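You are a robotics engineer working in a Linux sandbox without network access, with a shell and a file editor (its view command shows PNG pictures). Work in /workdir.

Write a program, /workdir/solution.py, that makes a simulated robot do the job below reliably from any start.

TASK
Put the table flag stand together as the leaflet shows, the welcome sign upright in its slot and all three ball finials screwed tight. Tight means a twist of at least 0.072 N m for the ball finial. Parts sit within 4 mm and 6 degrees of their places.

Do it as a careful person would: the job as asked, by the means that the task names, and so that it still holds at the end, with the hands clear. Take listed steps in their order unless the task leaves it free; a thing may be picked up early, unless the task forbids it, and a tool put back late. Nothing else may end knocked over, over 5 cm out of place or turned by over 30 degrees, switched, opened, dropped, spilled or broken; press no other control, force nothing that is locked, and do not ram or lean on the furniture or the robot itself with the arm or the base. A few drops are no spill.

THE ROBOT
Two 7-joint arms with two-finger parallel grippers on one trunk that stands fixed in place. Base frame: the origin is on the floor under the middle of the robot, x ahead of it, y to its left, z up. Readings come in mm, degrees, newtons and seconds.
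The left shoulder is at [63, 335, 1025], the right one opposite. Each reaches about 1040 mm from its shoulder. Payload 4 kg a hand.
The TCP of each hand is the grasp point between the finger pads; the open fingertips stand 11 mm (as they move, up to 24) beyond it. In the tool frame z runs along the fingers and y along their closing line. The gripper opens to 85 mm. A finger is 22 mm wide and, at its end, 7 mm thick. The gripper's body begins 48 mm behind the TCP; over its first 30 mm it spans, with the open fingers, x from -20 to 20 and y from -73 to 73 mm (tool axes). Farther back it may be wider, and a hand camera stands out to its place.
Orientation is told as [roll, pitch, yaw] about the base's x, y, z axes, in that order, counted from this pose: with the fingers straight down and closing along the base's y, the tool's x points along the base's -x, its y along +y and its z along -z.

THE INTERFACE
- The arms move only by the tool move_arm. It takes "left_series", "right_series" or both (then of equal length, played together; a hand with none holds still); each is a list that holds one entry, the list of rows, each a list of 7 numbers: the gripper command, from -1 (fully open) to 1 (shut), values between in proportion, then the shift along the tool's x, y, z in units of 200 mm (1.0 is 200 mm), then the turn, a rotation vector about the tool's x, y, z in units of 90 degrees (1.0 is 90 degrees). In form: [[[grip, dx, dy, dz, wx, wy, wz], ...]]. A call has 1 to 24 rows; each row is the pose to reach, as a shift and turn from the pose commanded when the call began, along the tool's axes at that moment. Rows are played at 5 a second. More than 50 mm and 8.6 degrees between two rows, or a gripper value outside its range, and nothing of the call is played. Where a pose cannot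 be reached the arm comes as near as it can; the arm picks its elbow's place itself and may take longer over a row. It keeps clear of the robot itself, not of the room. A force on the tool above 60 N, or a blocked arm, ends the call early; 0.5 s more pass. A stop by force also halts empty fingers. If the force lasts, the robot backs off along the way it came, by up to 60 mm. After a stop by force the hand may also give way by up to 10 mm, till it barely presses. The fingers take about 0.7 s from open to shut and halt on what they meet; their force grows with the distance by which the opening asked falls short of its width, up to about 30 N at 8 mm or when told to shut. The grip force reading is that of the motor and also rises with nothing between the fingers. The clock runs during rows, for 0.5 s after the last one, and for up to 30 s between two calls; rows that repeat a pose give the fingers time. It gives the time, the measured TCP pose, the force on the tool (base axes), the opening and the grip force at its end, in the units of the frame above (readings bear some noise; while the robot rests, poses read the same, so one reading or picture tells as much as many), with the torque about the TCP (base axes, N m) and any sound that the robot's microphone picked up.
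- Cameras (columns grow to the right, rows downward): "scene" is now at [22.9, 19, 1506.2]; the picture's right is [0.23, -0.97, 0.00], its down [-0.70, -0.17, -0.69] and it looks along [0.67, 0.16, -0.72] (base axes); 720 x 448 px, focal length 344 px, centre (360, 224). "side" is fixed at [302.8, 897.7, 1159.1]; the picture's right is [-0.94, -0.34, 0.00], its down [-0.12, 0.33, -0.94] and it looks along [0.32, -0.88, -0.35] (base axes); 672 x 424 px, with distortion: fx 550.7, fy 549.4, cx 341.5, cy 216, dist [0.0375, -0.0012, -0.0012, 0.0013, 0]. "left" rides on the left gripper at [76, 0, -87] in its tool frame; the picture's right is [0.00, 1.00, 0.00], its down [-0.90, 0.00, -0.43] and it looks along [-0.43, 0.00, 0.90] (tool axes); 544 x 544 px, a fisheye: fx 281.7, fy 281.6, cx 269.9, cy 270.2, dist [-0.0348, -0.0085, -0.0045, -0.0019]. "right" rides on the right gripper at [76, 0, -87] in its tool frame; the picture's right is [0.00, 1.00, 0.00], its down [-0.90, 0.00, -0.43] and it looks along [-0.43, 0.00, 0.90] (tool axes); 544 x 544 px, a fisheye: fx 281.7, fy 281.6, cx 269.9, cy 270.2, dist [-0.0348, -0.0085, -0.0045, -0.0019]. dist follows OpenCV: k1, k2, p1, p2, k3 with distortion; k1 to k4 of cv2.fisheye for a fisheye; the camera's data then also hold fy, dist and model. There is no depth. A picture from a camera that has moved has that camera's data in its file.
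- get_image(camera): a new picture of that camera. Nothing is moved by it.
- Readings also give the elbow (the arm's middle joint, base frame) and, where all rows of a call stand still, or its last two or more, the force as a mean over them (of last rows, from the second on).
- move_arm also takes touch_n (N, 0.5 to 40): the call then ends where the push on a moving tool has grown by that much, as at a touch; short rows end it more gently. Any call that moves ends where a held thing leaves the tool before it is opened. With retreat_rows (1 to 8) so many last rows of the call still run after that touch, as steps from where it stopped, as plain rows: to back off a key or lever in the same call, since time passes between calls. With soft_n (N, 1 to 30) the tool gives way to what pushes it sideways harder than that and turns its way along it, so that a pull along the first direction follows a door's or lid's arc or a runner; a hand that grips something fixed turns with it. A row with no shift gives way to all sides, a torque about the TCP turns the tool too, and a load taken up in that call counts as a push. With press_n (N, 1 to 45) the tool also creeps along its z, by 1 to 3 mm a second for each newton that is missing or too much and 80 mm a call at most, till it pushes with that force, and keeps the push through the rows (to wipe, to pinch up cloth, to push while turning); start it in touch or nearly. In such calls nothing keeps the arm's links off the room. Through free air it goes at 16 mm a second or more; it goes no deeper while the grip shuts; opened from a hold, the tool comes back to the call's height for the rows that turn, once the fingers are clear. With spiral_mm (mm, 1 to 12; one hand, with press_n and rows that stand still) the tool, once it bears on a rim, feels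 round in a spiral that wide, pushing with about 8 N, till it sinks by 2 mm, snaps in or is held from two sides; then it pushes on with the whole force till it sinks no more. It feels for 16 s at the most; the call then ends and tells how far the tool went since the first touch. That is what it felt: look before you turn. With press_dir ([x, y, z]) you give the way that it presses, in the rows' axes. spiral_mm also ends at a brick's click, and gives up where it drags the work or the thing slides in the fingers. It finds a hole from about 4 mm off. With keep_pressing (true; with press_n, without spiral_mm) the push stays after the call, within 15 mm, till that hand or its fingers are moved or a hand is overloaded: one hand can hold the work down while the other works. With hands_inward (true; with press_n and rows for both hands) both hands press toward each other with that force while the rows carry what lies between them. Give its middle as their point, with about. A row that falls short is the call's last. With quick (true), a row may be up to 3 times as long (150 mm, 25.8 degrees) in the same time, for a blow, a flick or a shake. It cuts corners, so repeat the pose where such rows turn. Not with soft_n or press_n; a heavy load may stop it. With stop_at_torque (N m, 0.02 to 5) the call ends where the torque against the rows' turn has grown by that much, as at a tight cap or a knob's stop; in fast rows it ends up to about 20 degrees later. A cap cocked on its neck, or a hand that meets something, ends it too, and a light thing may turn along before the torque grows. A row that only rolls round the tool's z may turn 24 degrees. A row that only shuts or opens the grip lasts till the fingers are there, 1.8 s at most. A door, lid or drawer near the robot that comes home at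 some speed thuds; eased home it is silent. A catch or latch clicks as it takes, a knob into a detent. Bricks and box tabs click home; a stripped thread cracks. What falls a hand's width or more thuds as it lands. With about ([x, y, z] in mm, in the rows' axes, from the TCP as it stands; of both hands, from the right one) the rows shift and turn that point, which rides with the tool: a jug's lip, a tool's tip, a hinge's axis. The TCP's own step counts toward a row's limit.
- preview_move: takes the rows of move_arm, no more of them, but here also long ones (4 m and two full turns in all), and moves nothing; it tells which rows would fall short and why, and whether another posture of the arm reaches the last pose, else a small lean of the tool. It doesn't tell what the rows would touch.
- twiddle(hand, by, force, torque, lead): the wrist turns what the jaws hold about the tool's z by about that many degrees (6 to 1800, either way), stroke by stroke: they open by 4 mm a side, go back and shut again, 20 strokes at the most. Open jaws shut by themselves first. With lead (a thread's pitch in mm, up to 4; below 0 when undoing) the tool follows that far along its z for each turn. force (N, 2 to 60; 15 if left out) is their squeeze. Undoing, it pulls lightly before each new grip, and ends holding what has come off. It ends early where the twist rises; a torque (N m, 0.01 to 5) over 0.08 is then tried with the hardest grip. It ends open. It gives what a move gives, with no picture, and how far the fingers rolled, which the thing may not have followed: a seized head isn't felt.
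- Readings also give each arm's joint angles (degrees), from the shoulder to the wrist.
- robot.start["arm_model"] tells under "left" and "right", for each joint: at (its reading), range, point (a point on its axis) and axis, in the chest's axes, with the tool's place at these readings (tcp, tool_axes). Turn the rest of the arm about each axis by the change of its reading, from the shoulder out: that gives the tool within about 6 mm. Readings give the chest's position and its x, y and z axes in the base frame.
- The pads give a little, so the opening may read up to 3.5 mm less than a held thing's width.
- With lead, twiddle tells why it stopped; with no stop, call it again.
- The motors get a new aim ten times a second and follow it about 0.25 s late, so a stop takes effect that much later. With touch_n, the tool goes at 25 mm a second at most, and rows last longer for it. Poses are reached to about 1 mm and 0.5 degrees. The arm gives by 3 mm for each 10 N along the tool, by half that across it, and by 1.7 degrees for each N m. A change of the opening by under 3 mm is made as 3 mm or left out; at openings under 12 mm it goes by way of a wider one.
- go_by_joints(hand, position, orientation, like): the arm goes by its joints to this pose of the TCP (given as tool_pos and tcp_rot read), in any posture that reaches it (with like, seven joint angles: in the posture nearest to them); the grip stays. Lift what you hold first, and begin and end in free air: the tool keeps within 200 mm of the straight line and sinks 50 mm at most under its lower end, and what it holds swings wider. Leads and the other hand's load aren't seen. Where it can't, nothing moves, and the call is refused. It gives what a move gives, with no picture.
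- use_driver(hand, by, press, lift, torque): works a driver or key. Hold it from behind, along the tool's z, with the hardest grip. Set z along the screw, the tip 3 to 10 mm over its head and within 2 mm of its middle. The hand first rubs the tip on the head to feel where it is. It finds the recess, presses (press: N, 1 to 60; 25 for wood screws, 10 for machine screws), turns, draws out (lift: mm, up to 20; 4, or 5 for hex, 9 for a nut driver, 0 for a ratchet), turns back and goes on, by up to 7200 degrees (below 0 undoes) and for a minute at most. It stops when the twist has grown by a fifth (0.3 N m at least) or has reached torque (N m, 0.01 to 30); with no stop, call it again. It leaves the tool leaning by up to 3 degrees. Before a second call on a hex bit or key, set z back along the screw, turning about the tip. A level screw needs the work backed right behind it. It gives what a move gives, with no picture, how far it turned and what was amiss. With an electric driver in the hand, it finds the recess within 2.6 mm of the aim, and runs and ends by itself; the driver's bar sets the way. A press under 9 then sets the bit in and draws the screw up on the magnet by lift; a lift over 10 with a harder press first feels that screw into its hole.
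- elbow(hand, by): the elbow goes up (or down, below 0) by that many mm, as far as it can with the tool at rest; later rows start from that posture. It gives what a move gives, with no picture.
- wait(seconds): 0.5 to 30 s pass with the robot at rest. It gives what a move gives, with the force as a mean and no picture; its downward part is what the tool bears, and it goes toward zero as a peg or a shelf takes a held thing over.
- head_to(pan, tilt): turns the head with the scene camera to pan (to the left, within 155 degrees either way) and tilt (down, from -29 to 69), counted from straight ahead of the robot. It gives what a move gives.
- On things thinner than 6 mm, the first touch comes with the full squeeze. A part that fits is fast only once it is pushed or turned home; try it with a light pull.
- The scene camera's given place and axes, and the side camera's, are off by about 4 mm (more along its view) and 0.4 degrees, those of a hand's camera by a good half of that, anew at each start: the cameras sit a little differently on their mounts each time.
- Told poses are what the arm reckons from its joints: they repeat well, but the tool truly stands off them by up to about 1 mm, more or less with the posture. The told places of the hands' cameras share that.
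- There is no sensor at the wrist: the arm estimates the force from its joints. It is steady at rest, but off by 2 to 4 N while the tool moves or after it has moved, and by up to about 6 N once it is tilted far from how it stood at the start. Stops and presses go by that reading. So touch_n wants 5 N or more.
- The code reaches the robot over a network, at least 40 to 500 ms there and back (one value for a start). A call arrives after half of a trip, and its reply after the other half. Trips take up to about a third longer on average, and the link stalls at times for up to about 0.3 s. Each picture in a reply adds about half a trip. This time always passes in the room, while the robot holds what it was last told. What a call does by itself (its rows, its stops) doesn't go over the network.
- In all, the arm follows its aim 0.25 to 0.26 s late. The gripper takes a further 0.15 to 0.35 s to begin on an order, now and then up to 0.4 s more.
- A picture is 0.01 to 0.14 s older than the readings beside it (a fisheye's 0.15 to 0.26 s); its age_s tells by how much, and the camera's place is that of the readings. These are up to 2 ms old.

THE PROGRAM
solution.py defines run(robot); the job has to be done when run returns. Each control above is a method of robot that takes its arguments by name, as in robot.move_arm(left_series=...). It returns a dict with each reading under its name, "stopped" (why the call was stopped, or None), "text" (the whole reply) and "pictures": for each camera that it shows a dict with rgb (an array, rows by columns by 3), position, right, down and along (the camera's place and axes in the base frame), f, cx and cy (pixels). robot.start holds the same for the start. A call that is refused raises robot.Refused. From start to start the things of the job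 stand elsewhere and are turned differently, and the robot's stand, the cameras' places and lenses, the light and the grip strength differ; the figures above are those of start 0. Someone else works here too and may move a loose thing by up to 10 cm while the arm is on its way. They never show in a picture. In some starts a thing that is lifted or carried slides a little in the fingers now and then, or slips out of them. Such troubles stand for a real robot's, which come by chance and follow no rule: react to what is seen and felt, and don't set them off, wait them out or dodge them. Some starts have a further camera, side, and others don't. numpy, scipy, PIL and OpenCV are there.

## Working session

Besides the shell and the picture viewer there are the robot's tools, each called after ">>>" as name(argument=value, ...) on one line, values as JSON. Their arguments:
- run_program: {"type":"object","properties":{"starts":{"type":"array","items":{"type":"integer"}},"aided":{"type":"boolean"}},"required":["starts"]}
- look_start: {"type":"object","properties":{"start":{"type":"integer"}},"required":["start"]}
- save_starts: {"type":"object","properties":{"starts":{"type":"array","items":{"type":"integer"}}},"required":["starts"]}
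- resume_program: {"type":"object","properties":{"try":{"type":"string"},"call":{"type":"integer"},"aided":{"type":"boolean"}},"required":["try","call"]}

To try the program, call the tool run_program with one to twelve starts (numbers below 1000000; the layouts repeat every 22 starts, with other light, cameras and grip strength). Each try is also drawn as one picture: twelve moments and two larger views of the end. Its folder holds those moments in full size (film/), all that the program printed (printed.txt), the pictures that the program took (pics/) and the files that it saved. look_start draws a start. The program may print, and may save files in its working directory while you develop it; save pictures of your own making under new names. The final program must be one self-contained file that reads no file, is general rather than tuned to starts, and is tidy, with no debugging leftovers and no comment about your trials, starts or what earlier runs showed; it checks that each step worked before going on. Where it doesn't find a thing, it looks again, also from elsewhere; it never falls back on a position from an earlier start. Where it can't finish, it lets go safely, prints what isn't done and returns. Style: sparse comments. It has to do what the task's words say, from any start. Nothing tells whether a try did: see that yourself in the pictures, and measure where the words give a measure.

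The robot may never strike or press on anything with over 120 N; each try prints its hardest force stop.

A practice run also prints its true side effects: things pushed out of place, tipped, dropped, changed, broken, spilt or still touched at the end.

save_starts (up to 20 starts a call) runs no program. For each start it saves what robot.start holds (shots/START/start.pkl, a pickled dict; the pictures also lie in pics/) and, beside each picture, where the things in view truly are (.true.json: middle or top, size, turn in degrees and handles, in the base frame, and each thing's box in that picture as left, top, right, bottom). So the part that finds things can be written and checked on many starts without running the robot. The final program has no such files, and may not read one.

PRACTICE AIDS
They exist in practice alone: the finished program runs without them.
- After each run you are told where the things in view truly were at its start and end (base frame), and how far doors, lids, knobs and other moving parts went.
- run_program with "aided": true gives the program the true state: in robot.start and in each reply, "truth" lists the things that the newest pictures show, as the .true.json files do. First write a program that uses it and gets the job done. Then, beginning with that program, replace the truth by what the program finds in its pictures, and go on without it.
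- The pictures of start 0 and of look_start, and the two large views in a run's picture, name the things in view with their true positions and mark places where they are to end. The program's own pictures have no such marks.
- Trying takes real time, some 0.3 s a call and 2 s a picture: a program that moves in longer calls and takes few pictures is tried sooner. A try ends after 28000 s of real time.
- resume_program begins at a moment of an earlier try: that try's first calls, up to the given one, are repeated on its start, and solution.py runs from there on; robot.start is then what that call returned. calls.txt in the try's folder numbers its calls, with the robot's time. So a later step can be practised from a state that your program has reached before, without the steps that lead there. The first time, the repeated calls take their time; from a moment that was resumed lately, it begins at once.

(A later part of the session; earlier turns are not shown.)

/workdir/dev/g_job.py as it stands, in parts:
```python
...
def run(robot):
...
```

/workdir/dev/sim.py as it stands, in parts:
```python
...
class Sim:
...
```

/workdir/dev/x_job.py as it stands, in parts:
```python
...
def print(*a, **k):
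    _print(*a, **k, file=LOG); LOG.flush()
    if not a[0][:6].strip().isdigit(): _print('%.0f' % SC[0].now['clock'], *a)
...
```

```bash
cd /workdir/dev; cat g_job.py; cat x_hooks.py x_job.py
```

```text
# ----------------------------------------------------------------- the job

FLIP = rot(X, 180)
FARTHEST = 762.0
ASIDE = 45.0
# What the masts and flags will take up, counted from under the middle hole with y away from the robot
FLAG_ROOM = Shape([("brass", block((-110, 110), (-20, 20), (30, 205))), ("white", block((-170, 170), (-20, 65), (75, 175)))])


class Job(Handler):
    def __init__(self, robot):
        super().__init__(robot)
        self.gathered, self.tight = set(), set()
        self.pulls, self.reviewed = 0, False

    @property
    def facing(self):
        """1 if the sign's side of the base faces the robot, else -1."""
        return np.sign(self.base.T[0, 1])

    def aside(self, flag):
        """By how many degrees a flag points behind the line of the masts."""
        return self.facing * wrap(heading(flag.T[:3, 0]) - heading(self.base.T[:3, 0]))

    def slot_goal(self):
        return Goal(self.base, [pose(SLOT - 8 * Z, rot(Z, turn)) for turn in (0, 180)], 0, 8,
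                    SLOT + grid((-48, 48), (0,), (0,)))

    def hole_goal(self, hole):
        return Goal(self.base, [pose(hole - 21 * Z, rot(Z, roll)) for roll in ROLLS], 0, 21, [hole])

    def sleeve_goal(self, mast):
        """Flags go on turned aside, where they leave room for the work on the finials."""
        along = heading(mast.T[:3, :3].T @ self.base.T[:3, 0])
        asides = np.repeat(np.arange(-75, 76, 15), 2)
        seats = [pose((top_of(mast) - SLEEVE) * Z, rot(Z, along + self.facing * aside) @ (FLIP if i % 2 else UPRIGHT))
                 for i, aside in enumerate(asides)]
        return Goal(mast, seats, 2 * (asides < 30) + np.abs(asides - ASIDE) / 30, 62, [top_of(mast) * Z])

    def stud_goal(self, mast):
        seats = [pose((top_of(mast) - ENGAGED) * Z, rot(Z, roll)) for roll in ROLLS]
        return Goal(mast, seats, 0, ENGAGED, [top_of(mast) * Z])

    def mast_in(self, hole):
        spot = apply(self.base.T, hole - 21 * Z)
        return next((mast for mast in self.masts if mast.host is self.base and norm(mast.T[:3, 3] - spot) < 30), None)

    def empty_hands(self, keep=()):
        for arm in self.arms:
            if arm.load and arm.load not in keep:
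                self.put_down(arm, Goal(None, *self.free_spots(arm.load), 15))

    def draw_base(self):
        """Hooks the open fingers behind the base and draws it back within reach."""
        self.pulls += 1
        back, middle = self.facing * self.base.T[:3, 1], self.base.T[:3, 3]
        edge = middle + (37.5 if self.facing > 0 else 9.5) * back + 30 * Z
        boxes, body = self.scenery(self.base, *self.guests(self.base)), beads(self.base.boxes)
        options = []
        for lean, camera, slant in grid((24, 30, 36, 42), (0, 180), range(-24, 25, 8)):
            R = tool_down(heading(back) + camera, lean, heading(back))
            T = pose(edge - (fingertip(85) - 15) * R[:, 2] + 14 * rot(np.cross(back, Z), lean) @ back, R)
            way = -level(heading(back) + slant)
            pull = way * (4 + (middle[0] - FARTHEST + 12) / -way[0])
            slide = np.array([pose(k * pull) for k in np.linspace(0, 1, 5)])
            room = clearance(carried(slide, body), boxes, 10)
            stations = np.concatenate([with_retreat(T), slide @ T, with_retreat(slide[-1] @ T)])
            cost = (lean / 10 + abs(slant) / 12 - room[1:].min() + crowding(stations[None], 85, boxes)[0]
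                    + crowding(with_retreat(T)[None], 85, self.scenery())[0])
            options += [(cost + arm.strain(stations).max(), arm, T, pull) for arm in self.arms
                        if not arm.load and room[1:].min() > 1]
        for i in self.ranked(np.array([option[0] for option in options]), 20):
            _, arm, T, pull = options[i]
            if self.can_follow(arm, [backed(T, AWAY), T, shifted(T, pull)]):
                self.park(arm.other)
                self.approach(arm, [T, shifted(T, pull)], 85)
                arm.way_out = 85
                if arm.feel(T) < 3:
                    arm.feel(shifted(T, pull), 25)
                    self.base.T = shifted(self.base.T, (arm.T - T)[:3, 3] * (1, 1, 0) + 4 * back)
                    arm.follow(shifted(arm.T, 4 * back))
                return self.let_go(arm)

    def gather(self, part):
        """Brings a flag or finial forward if the masts and flags would shut it in."""
        self.empty_hands()
        room = Part("", FLAG_ROOM, self.base.T @ pose(HOLES[1] - 30 * Z, rot(Z, 90 - 90 * self.facing)))
        self.parts.append(room)
        plan = self.plan(part, Goal(None, *self.free_spots(part), 15))
        self.parts.remove(room)
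        if not plan:
            i = self.flags.index(part) if part in self.flags else 1
            mast = Part("", TALL_MAST if i == 1 else SHORT_MAST, self.base.T @ pose(HOLES[i] - 21 * Z))
            self.find(part)
            if not self.set_aside(part, self.sleeve_goal(mast) if part in self.flags else self.stud_goal(mast)):
                self.set_aside(part)
        self.gathered.add(part)

    def mount(self, candidates, make_goal, *where):
        """Puts one of the loose candidates in its seat."""
        self.empty_hands(candidates if self.daring < 0.8 else ())
        if not any(arm.load for arm in self.arms):
            loose = [part for part in candidates if not part.host]
            known = [part for part in loose if part.local is not None]
            direct = (part for part in known if len(known) > 1 and self.plan(part, make_goal(*where)))
            self.fetch(next(direct, (known or loose)[0]), make_goal(*where))
        self.insert(next(arm for arm in self.arms if arm.load), make_goal(*where))

    def shaft_grips(self, arm, mast, turn=0.0, keep_clear=NOTHING):
        """Paths that take a mast by its shaft from the side and turn it, as (cost, path), the best first."""
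        foot, best = mast.T[:3, 3], top_of(mast) - 81
        ways = grid(np.arange(-100, 101, 8.0), (70, 80, 87), np.arange(best + 3, 45, -6.0))
        T = np.array([backed(pose(apply(mast.T, height * Z), tool_down(way, lean)), 13) for way, lean, height in ways])
        arcs = np.stack([turned(np.eye(4), rot(Z, k * turn), foot) @ T for k in np.linspace(0, 1, 5)], 1)
        stations = np.concatenate([with_retreat(T), arcs[:, 1:-1], with_retreat(arcs[:, -1])], 1)
        cost = arm.strain(stations).max(1) + np.abs(ways[:, 1] - 80) / 15 + np.abs(ways[:, 2] - best) / 10
        near = self.ranked(cost, 500)
        riders = self.guests(mast)
        cost = (cost[near] + crowding(with_retreat(T[near]), 26, np.concatenate([NOTHING] + [p.boxes for p in riders]))
                + crowding(stations[near], 26, np.concatenate([SURROUNDS, self.scenery(mast, *riders), keep_clear])))
        return [(cost[i], arcs[near[i]]) for i in self.ranked(cost, 30)]

    def hold(self, arm, mast, path):
        self.approach(arm, path, 26)
        spot, pictures = backed(path[0], -13)[:3, 3], [self.snap(arm)]
        on_shaft = apply(inv(mast.T), spot)
        self.inspect(mast, pictures)
        self.expect(self.chain(mast), pictures)
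        self.close_in(arm, shifted(path[0], (apply(mast.T, on_shaft) - spot) * (1, 1, 0)), 12)

    def turning_plan(self, mast, error):
        for turn in (error, error / 2, error / 3, error / 5):
            options = [(cost, arm, path) for arm in self.arms for cost, path in self.shaft_grips(arm, mast, turn)]
            for i in self.ranked(np.array([option[0] for option in options]), 30):
                _, arm, path = options[i]
                if self.can_follow(arm, [backed(path[0], AWAY), *path, backed(path[-1], AWAY)]):
                    return arm, path, turn
        raise Trouble("there is no grasp to turn the mast")

    def aim(self, flag, aside, tolerance):
        """Turns the flag's mast by its shaft until the flag points that far aside."""
        self.empty_hands()
        mast = flag.host
        for _ in range(7):
            error = self.facing * (aside - self.aside(flag))
            if abs(error) < tolerance:
                return
            arm, path, turn = self.turning_plan(mast, error)
            self.park(arm.other)
            self.hold(arm, mast, path)
            if abs(error) < 10:
                turn = np.clip(self.facing * (aside - self.aside(flag)), turn - 3, turn + 3)
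            start, turns = arm.T, np.linspace(0, turn, min(int(abs(turn) / 4) + 2, 24))
            arm.play([(turned(start, rot(Z, t), backed(start, -13)[:3, 3]), 1.0) for t in turns])
            flag.T = turned(flag.T, rot(Z, turn), flag.T[:3, 3])
            self.let_go(arm)
            self.inspect(mast, [self.snap(arm)])
        raise Trouble(f"the {flag.name} doesn't point the right way")

    @staticmethod
    def arc(centre, lean, start, end):
        """Tool poses that hold a ball at a lean and swing round the upright through it."""
        ways = np.linspace(start, end, int(np.ceil(abs(end - start) / 7.5)) + 1)
        return np.array([backed(pose(centre, tool_down(way, lean)), 16) for way in ways])

    def screwing_plan(self, finial):
        """The hand that turns the finial, its stroke as (lean, start, end), and the other's path to the shaft."""
        mast, centre = finial.host, apply(finial.T, BALL * Z)
        boxes = np.concatenate([SURROUNDS, self.scenery(finial, mast)])
        options = []
        for arm in self.arms:
            for side, lean, sweep in grid((-30, -15, 0, 15, 30), (18, 25, 32, 40), (60, 90, 120, 150)):
                way = heading(centre - arm.chain.shoulder) + side
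                stroke = lean, way + sweep / 2, way - sweep / 2
                arc = self.arc(centre - THREAD / 2 * Z, *stroke)[::2]
                stations = np.concatenate([arc, with_retreat(arc[0]), with_retreat(arc[-1])])
                cost = arm.strain(stations).max() / 2 + lean / 20 + 400 / sweep + abs(side) / 40
                if np.isfinite(cost):
                    options.append((cost + crowding(stations[None], 30, boxes)[0], arm, stroke, stations))
        for i in self.ranked(np.array([option[0] for option in options]), 25):
            _, arm, stroke, stations = options[i]
            if self.can_follow(arm, [backed(stations[0], AWAY), *stations[:-8]]):
                swept = np.concatenate([placed(T, hand_boxes(30)) for T in stations[::2]])
                swept[:, 3, :3] += 8
                for _, path in self.shaft_grips(arm.other, mast, 0, swept)[:10]:
                    if self.can_follow(arm.other, [backed(path[0], AWAY), path[0]]):
                        return arm, stroke, path[:1]
        raise Trouble("there is no way to turn the finial")

    def twist(self, arm, centre, lean, start, end):
        """Swings the open hand to start, takes the ball and turns it to end."""
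        now = start + wrap(heading(arm.T[:3, 0]) - start)
        arm.play([(T, grip_for(30)) for T in (arm.T, *self.arc(centre, lean, now, start))])
        poses = self.arc(centre, lean, start, end)
        arm.play([(poses[0], grip_for(30))] + [(T, 1.0) for T in poses])
        if not pinched(arm.opening, 18):
            raise Trouble("the finial isn't between the fingers")

    def tighten(self, finial, flag):
        """Screws the finial down while the other hand holds the mast, then turns the flag straight by it."""
        self.empty_hands()
        arm, stroke, path = self.screwing_plan(finial)
        mast, (lean, start, end) = finial.host, stroke
        self.park(arm)
        self.hold(arm.other, mast, path)
        self.approach(arm, self.arc(apply(finial.T, BALL * Z), *stroke)[::2], 30)
        pictures = self.snaps(arm)
        self.inspect(mast, pictures)
        self.expect([finial], pictures)
        centre = apply(finial.T, BALL * Z)
        self.close_in(arm, self.arc(centre, *stroke)[0], 18)
        centre -= self.thread_left(finial) * Z
        self.screw_down(arm, finial, flag, centre, stroke)
        self.tight.add(finial)
        arm.open_to(30)
        self.let_go(arm.other)
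        for _ in range(5):
            self.inspect(mast, self.snaps(arm))
            turn = np.clip(-self.facing * self.aside(flag), end - start, start - end)
            if abs(turn) < 1.5:
                break
            self.twist(arm, centre, lean, (start + end - turn) / 2, (start + end + turn) / 2)
            arm.open_to(30)
            flag.T = turned(flag.T, rot(Z, turn), flag.T[:3, 3])
        self.let_go(arm)

    @staticmethod
    def thread_left(finial):
        return max(0.0, finial.local[2, 3] - (top_of(finial.host) - ENGAGED - THREAD))

    def screw_down(self, arm, finial, flag, centre, stroke):
        """Turns the finial until it sits on the flag and the mast, or the ball, slips in the full grip."""
        lean, start, end = stroke
        left = lowest = self.thread_left(finial)
        idle = swung = 0.0
        while idle < 720:
            sweep = np.clip(360 * left / PITCH - 200, 50, start - end)
            before = heading(flag.T[:3, 0])
            self.twist(arm, centre + left * Z, lean, start, start - sweep)
            self.inspect(finial, [self.snap(arm.other)])
            left, turn = self.thread_left(finial), wrap(before - heading(flag.T[:3, 0]))
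            swung = swung + turn if turn > 0.1 * sweep else 0
            idle += sweep
            if left < lowest - 0.3:
                lowest, idle = left, 0
            if left < 1 and (swung > 22 or idle > 500):
                return
            if swung > 40:
                break
        raise Trouble("the finial doesn't go down its thread")

    def steps(self):
        """The next steps in the leaflet's order, as (description, action, arguments); any one may go first."""
        masts = [self.mast_in(hole) for hole in HOLES]
        if self.base.T[0, 3] > FARTHEST and self.pulls < 3:
            return [("draw the base nearer", self.draw_base)]
        for part in self.flags + self.finials:
            if part not in self.gathered and part.local is not None and not any(masts) and self.daring < 0.8:
                return [(f"bring the {part.name} forward", self.gather, part)]
        if self.sign.host is not self.base:
            return [("put the sign in its slot", self.mount, [self.sign], self.slot_goal)]
        todo = [("set a mast", self.mount, self.masts[:1] if i == 1 else self.masts[1:], self.hole_goal, HOLES[i])
                for i in (0, 2, 1) if not masts[i]]
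        if todo:
            return todo
        for flag in self.flags:
            if flag.host in masts and not -25 < self.aside(flag) < 110:
                return [(f"turn the {flag.name} aside", self.aim, flag, ASIDE, 15)]
        todo = [(f"put the {self.flags[i].name} on", self.mount, [self.flags[i]], self.sleeve_goal, masts[i])
                for i in (2, 0, 1) if self.flags[i].host is not masts[i]]
        if todo:
            return todo
        self.tight = {finial for finial in self.tight if finial.host in masts}
        for i in (2, 1, 0):
            finial = next((finial for finial in self.finials if finial.host is masts[i]), None)
            if finial in self.tight:
                continue
            if i and self.aside(self.flags[i - 1]) < 22:
                return [(f"turn the {self.flags[i - 1].name} aside", self.aim, self.flags[i - 1], ASIDE, 15)]
            if finial:
                return [("screw a finial tight", self.tighten, finial, self.flags[i])]
            return [("put a finial on", self.mount, self.finials, self.stud_goal, masts[i])]
        if not self.reviewed:
            return [("check the stand", self.review)]
        return [(f"turn the {flag.name} straight", self.aim, flag, 0, 2)
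                for flag in self.flags if abs(self.aside(flag)) > 3.5]

    def free_hands(self):
        """Draws the hands out of the work, but for one that still holds its load."""
        for arm in sorted(self.arms, key=lambda arm: -arm.T[2, 3]):
            if arm.load and not pinched(arm.opening, arm.grasps.width):
                self.lose(arm.load)
                arm.load = None
            if not arm.load:
                self.let_go(arm)

    def assemble(self):
        """Works through the steps and looks again after each that fails; True once none is left."""
        failures, description = 0, "look the table over"
        for _ in range(80):
            try:
                self.daring = 0.3 * failures
                self.free_hands()
                if self.base.local is None or failures == 3:
                    self.survey()
                if failures or description in ("look the table over", "draw the base nearer"):
                    self.review()
                todo = self.steps()
                if not todo:
                    return True
                description, action, *arguments = todo[failures // 2 % len(todo)]
                self.reviewed = False
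                action(*arguments)
                failures, self.reviewed = 0, action == self.review
            except (Trouble, self.robot.Refused) as trouble:
                print(f"Could not {description}: {trouble}")
                failures += 1
                if failures == 7:
                    break
        return False

    def withdraw(self):
        for action, *arguments in [(self.free_hands,), (self.empty_hands,), *((self.park, arm) for arm in self.arms)]:
            try:
                action(*arguments)
            except (Trouble, self.robot.Refused) as trouble:
                print(f"Could not draw the hands back: {trouble}")


def run(robot):
    job = Job(robot)
    done = job.assemble()
    job.withdraw()
    if done:
        print("The flag stand is together.")
    else:
        undone = [f"the {part.name} isn't mounted" for part in job.pieces if not part.rides_on(job.base)]
        undone += ["a finial isn't tight" for finial in job.finials if finial not in job.tight]
        print("Not done:", "; ".join(undone or ["the flags' direction isn't confirmed"]))


import pickle, time, traceback
np.set_printoptions(precision=1, suppress=True, linewidth=170)
TRUTH = {}
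T0 = time.process_time()
def log(*a):
    print('%6.0f' % SC[0].now['clock'], *a, flush=True)
SC = []
_init = Scene.__init__
def init(s, robot):
    SC.append(s); s.count = 0
    get = robot.get_image
    def get_image(**k):
        r = get(**k); s.truth = r.get('truth') or []; s.raw = r['pictures'][k['camera']]; return r
    robot.get_image = get_image
    _init(s, robot)
Scene.__init__ = init
_snap = Scene.snap
def snap(s, arm):
    p = _snap(s, arm); s.count += 1; p.n = s.count; p.side = arm.side; p.truth = s.truth
    cv2.imwrite('p%03d.jpg' % p.n, s.raw['rgb'][..., ::-1], [cv2.IMWRITE_JPEG_QUALITY, 97, cv2.IMWRITE_JPEG_SAMPLING_FACTOR, cv2.IMWRITE_JPEG_SAMPLING_FACTOR_444])
    pickle.dump(dict(pic={k: v for k, v in s.raw.items() if k != 'rgb'}, side=arm.side, tool=p.tool, blockers=p.blockers, camera=s.cameras.get(arm), truth=s.truth,
                     parts=[(q.name, None if q.local is None else q.T) for q in s.parts], hosts=[s.parts.index(q.host) if q.host in s.parts else q.host and q.host.side for q in s.parts], now={k: v for k, v in s.now.items() if k not in ('pictures', 'text', 'truth', 'arm_model')}), open('p%03d.pkl' % p.n, 'wb'))
    return p
Scene.snap = snap
def versus(part, truth):
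    ts = [t for t in truth if t['name'] == part.name.replace('base', 'flag stand base')]
    if part.local is None: return 'NONE'
    if not ts: return ''
    t = min(ts, key=lambda t: norm(part.middle - t['centre']))
    yaw = heading(-part.T[:3, 2] if 'finial' in part.name else part.T[:3, 0])
    if part.name.endswith(('mast', 'finial')) and part.host: return 'err %s tilt %.0f/%s' % (part.middle - t['centre'], angle(part.T[:3, 2], Z), t['tilt'])
    return 'err %s yaw %.0f/%.0f tilt %.0f/%s' % (part.middle - t['centre'], yaw, t['yaw'], angle(part.T[:3, 2], Z), t['tilt'])
_examine = Scene.examine
def examine(s, part):
    r = _examine(s, part); log('examine', part.name, r, 'p%d' % s.count, part.middle, versus(part, s.truth)); return r
Scene.examine = examine

FITS = []
def logged(f):
    def g(parts, priors, pictures, scenery, *a, **k):
        before = [p.T for p in parts]; DEPTH.append(1)
        seen, matched = f(parts, priors, pictures, scenery, *a, **k); DEPTH.pop()
        if parts[0].name and not DEPTH:
            FITS.append(dict(clock=SC[0].now['clock'], pics=[p.n for p in pictures], names=[p.name for p in parts], hosts=[parts.index(p.host) if p.host in parts else None for p in parts], before=before, after=[p.T for p in parts], priors=priors, scenery=scenery, seen=seen, matched=matched))
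            pickle.dump(FITS[-1], open('f%03d.pkl' % len(FITS), 'wb'))
            SC[0].note = 'f%d p%s ' % (len(FITS), ','.join(str(p.n) for p in pictures)) + '; '.join('%s %s d%s %s' % (p.name[:6], ' '.join('%d/%d' % (m, s) for m, s in zip(matched[i], seen[i])), p.middle - apply(before[i], p.shape.middle), versus(p, pictures[-1].truth + pictures[0].truth)) for i, p in enumerate(parts))
        return seen, matched
    return g
DEPTH = []
fit, track = logged(fit), logged(track)
def hook(cls, name, before=None, after=None):
    f = getattr(cls, name)
    def g(s, *a, **k):
        if before: log(name, before(s, *a, **k))
        r = f(s, *a, **k)
        if after: log(' ' + name, after(s, r, *a, **k))
        return r
    setattr(cls, name, g)
hook(Scene, 'survey', lambda s: '', lambda s, r: [p.name for p in s.parts if p.local is None])
hook(Handler, 'pick', lambda s, p, n: '%s %s w%.0f slew %.0f lean %.0f %s' % (p.name, n.arm.side, n.grasps.width, n.grasps.slew, angle(n.T[:3, 2], -Z), n.T[:3, 3]))
hook(Handler, 'close_in', None, lambda s, r, a, T, *x: '%s open %.1f off %s F %s | %s' % (a.side, a.opening, a.T[:3, 3] - T[:3, 3], s.now[a.side + '_wrist_force'], s.note))
hook(Handler, 'fit_load', None, lambda s, r, *a: s.note)
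hook(Handler, 'carry', None, lambda s, r, a, *g: '%s lean %.0f' % (r[1], angle(a.T[:3, 2], -Z)))
hook(Handler, 'confirm', None, lambda s, r, *a: s.note)
hook(Handler, 'set_aside', lambda s, p, *a: p.name, lambda s, r, *a: r)
hook(Goal, 'offset', None, lambda s, r, *a: np.array(r))
hook(Scene, 'inspect', None, lambda s, r, *a: s.note)
hook(Scene, 'review', lambda s: '')
hook(Scene, 'lose', lambda s, p: p.name)
hook(Job, 'aim', lambda s, f, *a: '%s %s from %.0f' % (f.name, a, s.aside(f)))
hook(Job, 'draw_base', lambda s: s.base.middle, lambda s, r: s.base.middle)
hook(Job, 'screwing_plan', None, lambda s, r, *a: (r[0].side, np.array(r[1]), r[2][0][:3, 3], 'lean %.0f' % angle(r[2][0][:3, 2], -Z)))
hook(Job, 'twist', None, lambda s, r, a, c, l, b, e: '%.0f open %.1f/%.1f grip %s/%s F %s T %s | F %s T %s' % (e - b, a.opening, a.other.opening, s.now[a.side + '_finger_force'], s.now[a.other.side + '_finger_force'], s.now[a.side + '_wrist_force'], s.now[a.side + '_torque'], s.now[a.other.side + '_wrist_force'], s.now[a.other.side + '_torque']))
_left = Job.thread_left
def thread_left(f):
    r = _left(f); log('  left %.2f' % r); return r
Job.thread_left = staticmethod(thread_left)
_absent = Scene.absent
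def absent(s, part, pictures):
    v = presence(part, pictures, s.scenery(part))
    if v < 0.5: log('presence', part.name, '%.2f' % v, [p.n for p in pictures])
    return _absent(s, part, pictures)
Scene.absent = absent
_call = Rig.call
def call(s, name, **k):
    try: r = _call(s, name, **k)
    except s.robot.Refused as e:
        log('REFUSED', name, e, np.array(k.get('position', 0)), np.array(k.get('like', 0)), 'from', np.array(s.now[k.get('hand', 'left') + '_joint angles'])); raise
    odd = {a: b for a, b in r.items() if a not in ('text', 'pictures', 'truth', 'clock', 'taken') and not a.startswith(('left_', 'right_', 'chest', 'head')) and 'allow a turn' not in a and a != 'stops so far' and b is not None}
    if odd: log('  !', name, str(r.get('stopped') or odd)[:90].replace('the force on the tool changed by as much as was asked','touch').split('; the')[0], [v for a, v in odd.items() if 'went' in a] or '')
    return r
Rig.call = call
_run = run
_print = print
def print(*a, **k):
    _print(*a, **k, file=LOG); LOG.flush()
    if not a[0][:6].strip().isdigit(): _print('%.0f' % SC[0].now['clock'], *a)
LOG = open('log.txt', 'w')
class Enough(BaseException): pass
LIMIT, TROUBLES = 3000, 6
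_steps = Job.steps
def steps(s):
    r = _steps(s); log('STEP', [x[0] for x in r], 'cpu %.0f' % (time.process_time() - T0))
    s.troubles = getattr(s, 'troubles', 0) + (s.daring > 0)
    if r and (s.now['clock'] > LIMIT or s.troubles > TROUBLES): raise Enough
    return r
Job.steps = steps
def run(robot):
    try: _run(robot)
    except Enough: print('stopped early')
    finally:
        s = SC[0]; print('cpu %.0f pictures %d' % (time.process_time() - T0, s.count))
```

```bash
cd /workdir/dev; cat sim.py lay.py lib.py show.py
```

```text
# crude offline stand-in: python sim.py layout [base=dx,dy,yaw] [drop=name]
from lib import *
from lay import layout
RAW=START['pictures']['left']
COL={k:v for k,v in dict(wood=(0,0,0),white=(-.14,-.18,.1),brass=(.15,.58,-.3),red=(.75,-.06,-1),pink=(.28,-.33,-.5),blue=(-.46,-.5,-.7),dark=(-.14,-.18,-1.6),board=(.01,.08,.25),peg=(.01,.05,-.4)).items()}
def colour(n):
    a,b,l=COL[n]; g=np.log(130)+l; return np.exp([g+a+.17,g,g-b-.24])-6
def world(s):
    out=[]
    for t in layout(s):
        n=t['name'].replace('flag stand ',''); c=vec(*t['centre']); R=rot(Z,t['yaw'])
        if n not in SHAPES: continue
        sh=SHAPES[n]
        if n=='leaflet': T=pose(c-R@vec(0,67,0),R); T[2,3]=740
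        else:
            if n.endswith('flag'): R=R@rot(X,t['tilt'])
            if 'finial' in n: R=R@rot(Z,180)@rot(Y,88)
            if n=='mast holder': R=R@rot(Z,90)
            T=pose(c-R@sh.middle,R)
        out.append(Part(n,sh,T))
    return out
def cloud(sh,memo={}):
    if id(sh) not in memo:
        r=np.random.default_rng(0); o=[]
        for _,V in sh.solids:
            a,b,c=V[r.integers(len(V),size=(3,2500))]; t,u=r.random((2,2500,1)); o+=[V,a+t*(b-a),a+t*(b-a)+u*(c-a-t*(b-a))]
        memo[id(sh)]=np.vstack(o)
    return memo[id(sh)]
class Hand:
    def __init__(s,side):
        s.side=side; s.chain=Chain(START['arm_model'][side],vec(*START['chest position'])); s.q=vec(*START[side+'_joint angles']); s.opening=85.; s.held=None; s.mode=None
    @property
    def T(s): p,R=s.chain.forward(s.q[None])[:2]; return pose(p[0],R[0])
class Sim:
    class Refused(Exception): pass
    def __init__(s,n,opts):
        s.parts=world(n); s.hands={k:Hand(k) for k in HANDS}; s.clock=0; s.opts=opts; s.base=s.named('base')[0]; s.rng=np.random.default_rng(n)
        s.err={k:s.rng.normal(0,.7,3) for k in HANDS}; s.tight={}
        s.start={**START,**s.reply()}; s.cam=None
    def named(s,n): return [p for p in s.parts if n in p.name]
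    def reply(s,stopped=None):
        r=dict(clock=s.clock,stopped=stopped)
        for k,h in s.hands.items():
            T=h.T; r.update({k+'_tool_pos':list(T[:3,3]),k+'_tcp_rot':list(Rotation.from_matrix(T[:3,:3]@DOWN).as_euler('xyz',degrees=True)),k+'_joint angles':list(h.q),k+'_opening':h.opening,k+'_wrist_force':[0,0,0],k+'_torque':[0,0,0],k+'_finger_force':0})
        return r
    def wait(s,seconds): s.clock+=seconds+.5; return s.reply()
    def go_by_joints(s,hand,position,orientation,like):
        h=s.hands[hand]; s.clock+=1.5+np.abs(h.q-like).max()/25; h.q=vec(*like)
        if h.mode in('mast','screw','engaged'): print('SIM: travels while holding',h.mode)
        if 'base' in s.opts and norm(h.T[:3,3]-s.base.T[:3,3])<float(s.opts.get('near',200)):
            d=eval(s.opts.pop('base')); s.base.T=shifted(turned(s.base.T,rot(Z,d[2]),s.base.T[:3,3]),(*d[:2],0)); print('SIM: base moved')
        if h.mode=='load' and s.opts.get('drop','?') in h.held.name and h.T[0,3]>600:
            s.opts.pop('drop'); s.release(h); h.opening=0; print('SIM: dropped'); return s.reply('the held thing left the tool')
        return s.reply()
    def seats(s,p):
        B=s.base; masts=[m for m in s.named(' mast') if m.host is B]
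        if 'sign' in p.name: return [(B,SLOT-8*Z,8,1.5)]
        if 'mast' in p.name: return [(B,h-21*Z,21,1.2) for h in HOLES]
        if 'flag' in p.name: return [(m,(top_of(m)-SLEEVE)*Z,62,2) for m in masts]
        return [(m,(top_of(m)-2)*Z,2,2) for m in masts]
    def seat(s,p):
        for host,at,depth,tol in s.seats(p):
            d=apply(inv(host.T),p.T[:3,3])-at
            if norm(d[:2])<8 and d[2]<depth and abs(p.T[2,2])>.9: return host,at,d[2],(norm(d[:2])<tol or d[2]<depth-4),depth
    def contact(s,h):
        if h.mode!='load': return False
        p=h.held; q=s.seat(p)
        if q and q[3] and 'finial' in p.name and q[2]<.3:
            p.host=q[0]; p.local=pose(q[1],frame(Z,q[0].T[:3,:3].T@p.T[:3,0])); h.mode='engaged'; h.z=h.T[2,3]; return False
        if q: return q[2]<-.2 or not q[3]
        return apply(p.T,p.shape.corners)[:,2].min()<739.5
    def release(s,h):
        p=h.held
        if h.mode=='load':
            q=s.seat(p); p.hand_to(None)
            if q and q[3] and 'finial' not in p.name:
                L=inv(q[0].T)@p.T; p.host=q[0]; p.local=pose(q[1],frame(Z*L[2,2],L[:3,0] if 'sign' not in p.name else X*L[0,0]))
            else:
                low=apply(p.T,p.shape.corners)[:,2].min()-740
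                if low>5 or p.name.endswith(('mast','sign')):
                    print('SIM: fell',p.name,low); R,z=p.shape.rests[2 if 'flag' in p.name else -1]; p.T=pose((560,np.clip(p.T[1,3],-250,400),740+z),rot(Z,s.rng.uniform(0,360))@R)
                    while clearance(beads(p.boxes)[None],np.concatenate([o.boxes for o in s.parts if o is not p]))[0]<15: p.T=shifted(p.T,(0,-20,0))
                else: p.T=shifted(p.T,-low*Z)
        h.held=h.mode=None
    def grip(s,h,want):
        if want>h.opening+.5:
            if h.held: s.release(h)
            h.opening=want
        elif want<h.opening-.5 and not h.held:
            for p in s.parts:
                if norm(p.middle-h.T[:3,3])>150 or p.name in('leaflet','base') or 'holder' in p.name or isinstance(p.host,Hand) and 'sign' not in p.name: continue
                best=None; c=backed(h.T,-15)[:3,3]
                for yaw in (range(-35,36,5) if not p.host else [0]):
                    T=turned(p.T,rot(Z,yaw),c); P=apply(inv(h.T)@T,cloud(p.shape)); tip=fingertip(h.opening)
                    P=P[(abs(P[:,0])<11)&(P[:,2]<tip+1)&(P[:,2]>tip-37)&(abs(P[:,1])<h.opening/2+3)]
                    if len(P)>5 and (best is None or np.ptp(P[:,1])+abs(yaw)/25<best[0]): best=(np.ptp(P[:,1])+abs(yaw)/25,np.ptp(P[:,1]),T,(P[:,1].max()+P[:,1].min())/2)
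                if best and best[1]>want:
                    h.opening=best[1]-.4; h.held=p
                    if not p.host or isinstance(p.host,Hand):
                        if p.host: p.host.held=p.host.mode=None; p.hand_to(None)
                        p.T=shifted(best[2],-best[3]*h.T[:3,1]); p.hand_to(h); h.mode='load'
                    else: h.mode='screw' if 'finial' in p.name else 'mast'
                    if abs(best[3])>2.5: print('SIM: off-centre grasp',p.name,best[3])
                    return
            h.opening=want
    def move_arm(s,left_series=None,right_series=None,**o):
        h=s.hands['left' if left_series else 'right']; rows=np.array((left_series or right_series)[0]); T0=last=h.T; s.clock+=.9
        if not 0<len(rows)<=24: raise ValueError('rows %d'%len(rows))
        if 'spiral_mm' in o:
            q=s.seat(h.held)
            if q: d=apply(q[0].T,q[1]+max(0,q[2]-5)*Z)-h.held.T[:3,3]; h.q=h.chain.refine(h.q[None],shifted(T0,d))[0][0]
            s.clock+=5; return s.reply('spiral')
        for r in rows:
            T=T0@pose(r[1:4]*200,from_rotvec(r[4:]*90)); d,a=gap(last,T)
            if d>50 or a>8.6: raise ValueError('row too long %.1f %.1f'%(d,a))
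            s.clock+=.2 if 'touch_n' not in o else max(.2,d/25); s.grip(h,(1-r[0])*42.5); n=int(d/.7)+1 if h.mode in('load','engaged') and d<6 else 1
            for k in range(n):
                q,A=h.q,h.T; h.q=h.chain.refine(q[None],blend(last,T,(k+1)/n))[0][0]
                if s.contact(h) and h.T[2,3]<A[2,3] or h.mode=='engaged' and h.T[2,3]<h.z-1:
                    h.q=q
                    if 'touch_n' in o: return s.reply('touch')
                turn=rotvec(h.T[:3,:3]@A[:3,:3].T)[2]; p=h.held
                if h.mode=='engaged': p.host.local[2,3]=9+max(0,h.T[2,3]-h.z)
                if h.mode=='screw' and any(x.held is p.host for x in s.hands.values()):
                    room=(p.local[2,3]-top_of(p.host)+7)/.8*360; go=max(turn,-room); p.local=p.local@pose(go/360*.8*Z,rot(Z,go)); turn-=go
                    s.tight[p]=s.tight.get(p,0)-turn
                    if s.tight[p]<60: turn=0
                if h.mode in('mast','screw'): m=p if h.mode=='mast' else p.host; m.local=m.local@pose(R=rot(Z,turn))
                if h.opening>80 and o.get('touch_n',0)>20: s.base.T=shifted(s.base.T,(h.T-A)[:3,3]*(1,1,0)*.93)
            last=T
        return s.reply()
    def get_image(s,camera):
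        h=s.hands[camera]; T=h.T; A=T[:3,:3]@np.column_stack([Y,np.cross(SIGHT,Y),SIGHT]); told=apply(T,LENS); eye=told+T[:3,:3]@s.err[camera]
        data={**{k:v for k,v in RAW.items() if k!='rgb'},'position':told,'right':A[:,0],'down':A[:,1],'along':A[:,2]}
        if s.cam is None:
            s.cam=Picture({**data,'rgb':np.zeros((544,544,3))},T,NOTHING); s.cam.axes=np.eye(3); s.rays=np.float32(s.cam.ray(grid(np.arange(544),np.arange(544))[:,::-1])).reshape(544,544,3)
        cam=s.cam; cam.axes,cam.eye=A,eye; rays=s.rays@np.float32(A.T); depth=(740-eye[2])/np.minimum(rays[...,2],-1e-3)
        im=np.where((depth<900)[...,None],colour('wood'),colour('white')*.7)
        things=[(p.T,c,V,k) for p in s.parts for k,L in enumerate((p.shape.solids,p.shape.marks)) for c,V in L if c!='crease']
        for x in s.hands.values(): things+=[(x.T,'dark',apply(B,grid((-1,1),(-1,1),(-1,1))*B[3,:3]),0) for B in hand_boxes(x.opening)[:11 if x is h else 13]]
        for P,c,V,mark in things:
            e=apply(inv(P),eye); W=(V-e)@frame(V.mean(0)-e,vec(.6,.5,.4))
            if W[:,2].min()<3 and c=='dark' or ((apply(P,V)-eye)@A[:,2]).max()<0: continue
            ring=V[cv2.convexHull(np.float32(100*W[:,:2]/np.maximum(W[:,2:],1)),returnPoints=False).ravel()]
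            ring=np.linspace(ring,np.roll(ring,-1,0),20,endpoint=False).transpose(1,0,2).reshape(-1,3)
            m=np.zeros((544,544),np.uint8); cv2.fillPoly(m,[np.int32(cam.project(apply(P,ring))*16)],255,cv2.LINE_AA,4); v,u=np.nonzero(m>190)
            if not len(v): continue
            R=np.eye(3) if len(V)!=8 or np.ptp(V[:,1])<100 or c!='white' or len(set(V[:,2].round(1)))<3 else rot(X,-25)
            way=rays[v,u]@P[:3,:3]@R+1e-9; lo,hi=((V@R).min(0)-e@R)/way,((V@R).max(0)-e@R)/way; t=np.minimum(lo,hi); d=t.max(1)-mark*(.3+.2*(c[0]=='-'))
            if len(V)>8 and not mark: d=np.maximum(d,np.minimum(d+4,np.abs((V.mean(0)-e)@way.T)-np.ptp(V[:,0])/2))
            k=d<depth[v,u]; depth[v[k],u[k]]=d[k]; name=c if c[0]!='-' else [p for p in s.parts if p.T is P or np.allclose(p.T,P)][0].shape.solids[0][0]
            im[v[k],u[k]]=colour(name)*(vec(.8,.72,1)[t.argmax(1)][k,None] if len(V)==8 and not (c=='white' and np.ptp(V[:,1])<5) else .9)
        data['rgb']=np.uint8(np.clip(cv2.GaussianBlur(im,(0,0),.7)+s.rng.normal(0,1.5,im.shape),0,255)); s.clock+=.3
        truth=[dict(name=p.name.replace('base','flag stand base'),centre=p.middle,yaw=heading(p.T[:3,0]),tilt=round(angle(p.T[:3,2],Z))) for p in s.parts]
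        return dict(pictures={camera:data},truth=truth)
if __name__=='__main__':
    n=int(sys.argv[1]); opts=dict(a.split('=') for a in sys.argv[2:]); D='/tmp/sim%d'%n; os.system('rm -rf %s; mkdir -p %s'%(D,D)); os.chdir(D)
    for f in ('x_hooks','x_job'): exec(compile(open(f'/workdir/dev/{f}.py').read(),f'/workdir/dev/{f}.py','exec'))
    robot=Sim(n,opts); run(robot)
    _print(n,'end',[(p.name[:5],p.host and p.host.name[:5],*([round(wrap(heading(p.T[:3,0])-heading(robot.base.T[:3,0])),1)] if 'flag' in p.name else []),*([round(robot.tight.get(p,0))] if 'fin' in p.name else [])) for p in robot.parts if p.name!='base' and p.name!='leaflet' and 'holder' not in p.name])
import json,glob,pickle,numpy as np
def layout(s):
    th={}
    for f in glob.glob(f'/workdir/shots/{s}/pics/*.true.json'):
        for t in json.load(open(f))['things']:
            th[(t['name'],tuple(t['centre']))]=t
    return [th[k] for k in sorted(th)]
if __name__=='__main__':
  for s in range(22):
    L=layout(s); o=[]
    for t in L:
        n=t['name']; c=[int(x) for x in t['centre']]
        if 'base' in n: o.append(f"BASE{c[:2]}{t['yaw']:.0f}")
        elif n.endswith('flag'): o.append(f"{n[0].upper()}{c}{t['yaw']:.0f}/{t['tilt']}")
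        elif 'finial' in n: o.append(f"f{c[:2]}{t['yaw']:.0f}")
        elif n=='tall mast': o.append(f"T{c[:2]}")
        elif n=='welcome sign': o.append(f"S{c[:2]}{t['yaw']:.0f}")
    print(s,' '.join(o).replace(', ',','))
import sys,glob,pickle,time,os
for f in ('a_core','b_boxes','b_shapes','c_vision','d_motion','e_scene','f_handling','g_job'):
    exec(compile(open(f'/workdir/dev/{f}.py').read(),f'/workdir/dev/{f}.py','exec'))
np.set_printoptions(precision=2,suppress=True,linewidth=170)
START=pickle.load(open('/workdir/shots/0/start.pkl','rb'))
class FakeRobot:
    class Refused(Exception): pass
    def __init__(s,now): s.start=dict(now); s.start.setdefault('arm_model',START['arm_model'])
def load_pic(f):
    d=pickle.load(open(f,'rb')); rig=Rig(FakeRobot(d['now'])); a=rig.arms[d['side']=='right']
    p=Picture(d['pic'],a.T,np.concatenate([a.boxes(),a.other.boxes()])); p.side=d['side']; p.name=f; p.opening=a.opening; p.truth=d['truth']; p.raw=d['pic']['rgb']
    return p
NOTHING=np.empty((0,4,4))
def load_run(D,pat='survey',offsets=None):
    if offsets is None and os.path.exists(D+'/offs.pkl'): offsets=pickle.load(open(D+'/offs.pkl','rb'))
    ps=[load_pic(f) for f in sorted(glob.glob(D+f'/snap*{pat}*.pkl'))]
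    sv=ps if pat=='survey' else [p for p in ps if 'survey' in p.name] or load_run(D)
    for s in HANDS:
        wood=np.median(np.vstack([p.table_tones() for p in sv if p.side==s]),0)
        for p in ps:
            if p.side==s: p.wood=wood; p.develop(wood,np.zeros(3) if offsets is None else offsets[s])
    return ps
RUNS=['/workdir/runs/019_start0']+sorted(glob.glob('/workdir/runs/020_*'))
def draw(p,parts,scale=2,crop=None,scenery=np.empty((0,4,4)),gamma=.8):
    im=cv2.resize(np.uint8(255*(p.raw[...,::-1]/255.)**gamma),None,fx=scale,fy=scale,interpolation=cv2.INTER_CUBIC)
    for part in parts:
        r=edges(p,part,np.concatenate([scenery,p.blockers]+[o.boxes for o in parts if o is not part]),2)
        for uv,s,o in zip(p.project(r[:,:3]),r[:,7],r[:,6]):
            cv2.circle(im,tuple(np.int32(((uv+.5)*scale-.5)*16)),12,(0,255,0) if s>.5 and abs(o)<1 else (255,0,255),-1,cv2.LINE_AA,4)
    if crop:
        c,h=crop; uv=np.int32(np.clip(p.project(c),h,544-h)*scale); h=int(h*scale); im=im[uv[1]-h:uv[1]+h,uv[0]-h:uv[0]+h]
    return im
def tile(ims,cols,out='/tmp/m.png'):
    h=max(i.shape[0] for i in ims);w=max(i.shape[1] for i in ims)
    o=np.zeros((h*((len(ims)+cols-1)//cols),w*cols,3),np.uint8)
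    for k,i in enumerate(ims): o[h*(k//cols):h*(k//cols)+i.shape[0],w*(k%cols):w*(k%cols)+i.shape[1]]=i
    cv2.imwrite(out,o)
SHAPES={'leaflet':LEAFLET,'base':BASE,'welcome sign':SIGN,'tall mast':TALL_MAST,'short mast':SHORT_MAST,'pink flag':PINK_FLAG,'red flag':RED_FLAG,'white flag':WHITE_FLAG,'ball finial':FINIAL,'sign holder':SIGN_HOLDER,'mast holder':MAST_HOLDER,'flag holder':FLAG_HOLDER}
def rundir(r): return r if os.path.isdir(r) else glob.glob('/workdir/runs/'+r+'*')[0]
def cams(D):
    c={}
    for f in sorted(glob.glob(D+'/p0[0-3]*.pkl')):
        d=pickle.load(open(f,'rb'))
        if d['camera'] is not None: c[d['side']]=d['camera']
    return c
def pic(D,n):
    D=rundir(D); d=pickle.load(open(D+'/p%03d.pkl'%n,'rb')); raw=cv2.imread(D+'/p%03d.jpg'%n)[...,::-1]
    p=Picture({**d['pic'],'rgb':raw},d['tool'],d['blockers']); p.raw=raw; p.n=n; p.side=d['side']; p.truth=d['truth']; p.now=d['now']
    p.parts=[Part(a,SHAPES[a],T) for a,T in d['parts']]
    cam=d['camera'] or cams(D).get(d['side'])
    if cam is None: cam=(np.median(p.table_tones(),0),np.zeros(3))
    p.develop(*cam); return p
def load_fit(D,n):
    D=rundir(D); f=pickle.load(open(D+'/f%03d.pkl'%n,'rb')); f['pictures']=[pic(D,k) for k in f['pics']]
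    f['parts']=[Part(a,SHAPES[a],T) for a,T in zip(f['names'],f['after'])]
    for p,h in zip(f['parts'],f.get('hosts',[])):
        if h is not None: p.hand_to(f['parts'][h])
    return f
def settle(parts,ps,scenery):
    src=open('/workdir/dev/c_vision.py').read(); src=src[src.index('def fit('):src.index('def resting')].replace('def fit(','def _f(').replace('        picture.eye = eye\n','        pass\n')
    exec(src,globals()); _f(parts,[(q.T,np.zeros(6)) for q in parts],ps,scenery,(7,5,3,2,2))
from lib import *
# show.py run half fN fN pN ...
D=sys.argv[1]; h=int(sys.argv[2]); ims=[]; size=int(os.environ.get('S',380))
for a in sys.argv[3:]:
    if a[0]=='f':
        f=load_fit(D,int(a[1:])); settle(f['parts'],f['pictures'],f['scenery']); q=f['parts'][-1]; c=q.T[:3,3]*.6+.4*q.middle
        ims+=[draw(p,f['parts'],size/2/h,(c,h),f['scenery']) for p in f['pictures']]
    else:
        p=pic(D,int(a[1:])); ims.append(draw(p,[q for q in p.parts if q.local is not None and 'holder' not in q.name] if a[0]=='p' else [],size/544))
tile(ims,int(os.environ.get('C',4)))
```

```bash
cd /workdir/dev; python - <<'E'
s=open('sim.py').read()
s=s.replace("""    for f in ('x_hooks','x_job'): exec(compile(open(f'/workdir/dev/{f}.py').read(),f'/workdir/dev/{f}.py','exec'))
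    robot=Sim(n,opts); run(robot)
    _print(""","""    import lib
    for f in ('x_hooks','x_job'): exec(compile(open(f'/workdir/dev/{f}.py').read(),f'/workdir/dev/{f}.py','exec'),lib.__dict__)
    robot=Sim(n,opts); lib.run(robot)
    print(""")
open('sim.py','w').write(s)
s=open('x_hooks.py').read()
s=s.replace("SC.append(s); s.count = 0","SC.append(s); s.count = 0; s.note = ''")
open('x_hooks.py','w').write(s)
E
cat /tmp/sim12/log.txt | cut -c1-200 | head -20; ls /tmp/sim12 | wc -l; S=400 C=4 python show.py /tmp/sim12 150 p1 p2 p3 p4 p5 p6 p7 p8 p9 p10 p11 p12
```

```text
     0 survey 
   108 examine pink flag False p14 [ 715.5 -294.3  768.9] err [-0.5 -1.3  1.9] yaw 1/3 tilt 3/0
   108  survey ['base', 'pink flag', 'white flag', 'ball finial']
   108 review 
   108 survey 
   235 examine short mast True p28 [695.1 235.5 817.3] err [0.1 0.5 1.3] yaw 126/29 tilt 0/0
   263 examine short mast False p30 [596.7 126.4 744.7] err [-37.3 -74.6 -71.3] yaw -108/29 tilt 97/0
   283 examine short mast False p32 [587.8 110.  747.7] err [-46.2 -91.  -68.3] yaw -114/29 tilt 101/0
   307 examine short mast False p34 [551.8 242.3 746.5] err [-82.2  41.3 -69.5] yaw -105/29 tilt 98/0
   307  survey ['base', 'short mast', 'ball finial']
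   307 survey 
   416 examine short mast False p48 [605.8 137.9 743. ] err [-28.2 -63.1 -73. ] yaw -106/29 tilt 102/0
   439 examine short mast False p50 [592.5 118.1 745.5] err [-41.5 -82.9 -70.5] yaw -103/29 tilt 99/0
   460 examine short mast False p52 [578.9  81.5 748. ] err [ -55.1 -119.5  -68. ] yaw -105/29 tilt 97/0
   460  survey ['base', 'short mast', 'ball finial', 'ball finial']
   460 survey 
   569 examine short mast True p66 [695.2 235.4 816.5] err [0.2 0.4 0.5] yaw -62/29 tilt 0/0
   586 examine short mast False p68 [565.  257.7 743.1] err [-69.   56.7 -72.9] yaw -163/29 tilt 96/0
   610 examine short mast False p70 [594.3 115.8 742.1] err [-39.7 -85.2 -73.9] yaw -115/29 tilt 100/0
   631 examine short mast False p72 [584.1 100.7 746.1] err [ -49.9 -100.3  -69.9] yaw -134/29 tilt 98/0
1007
```

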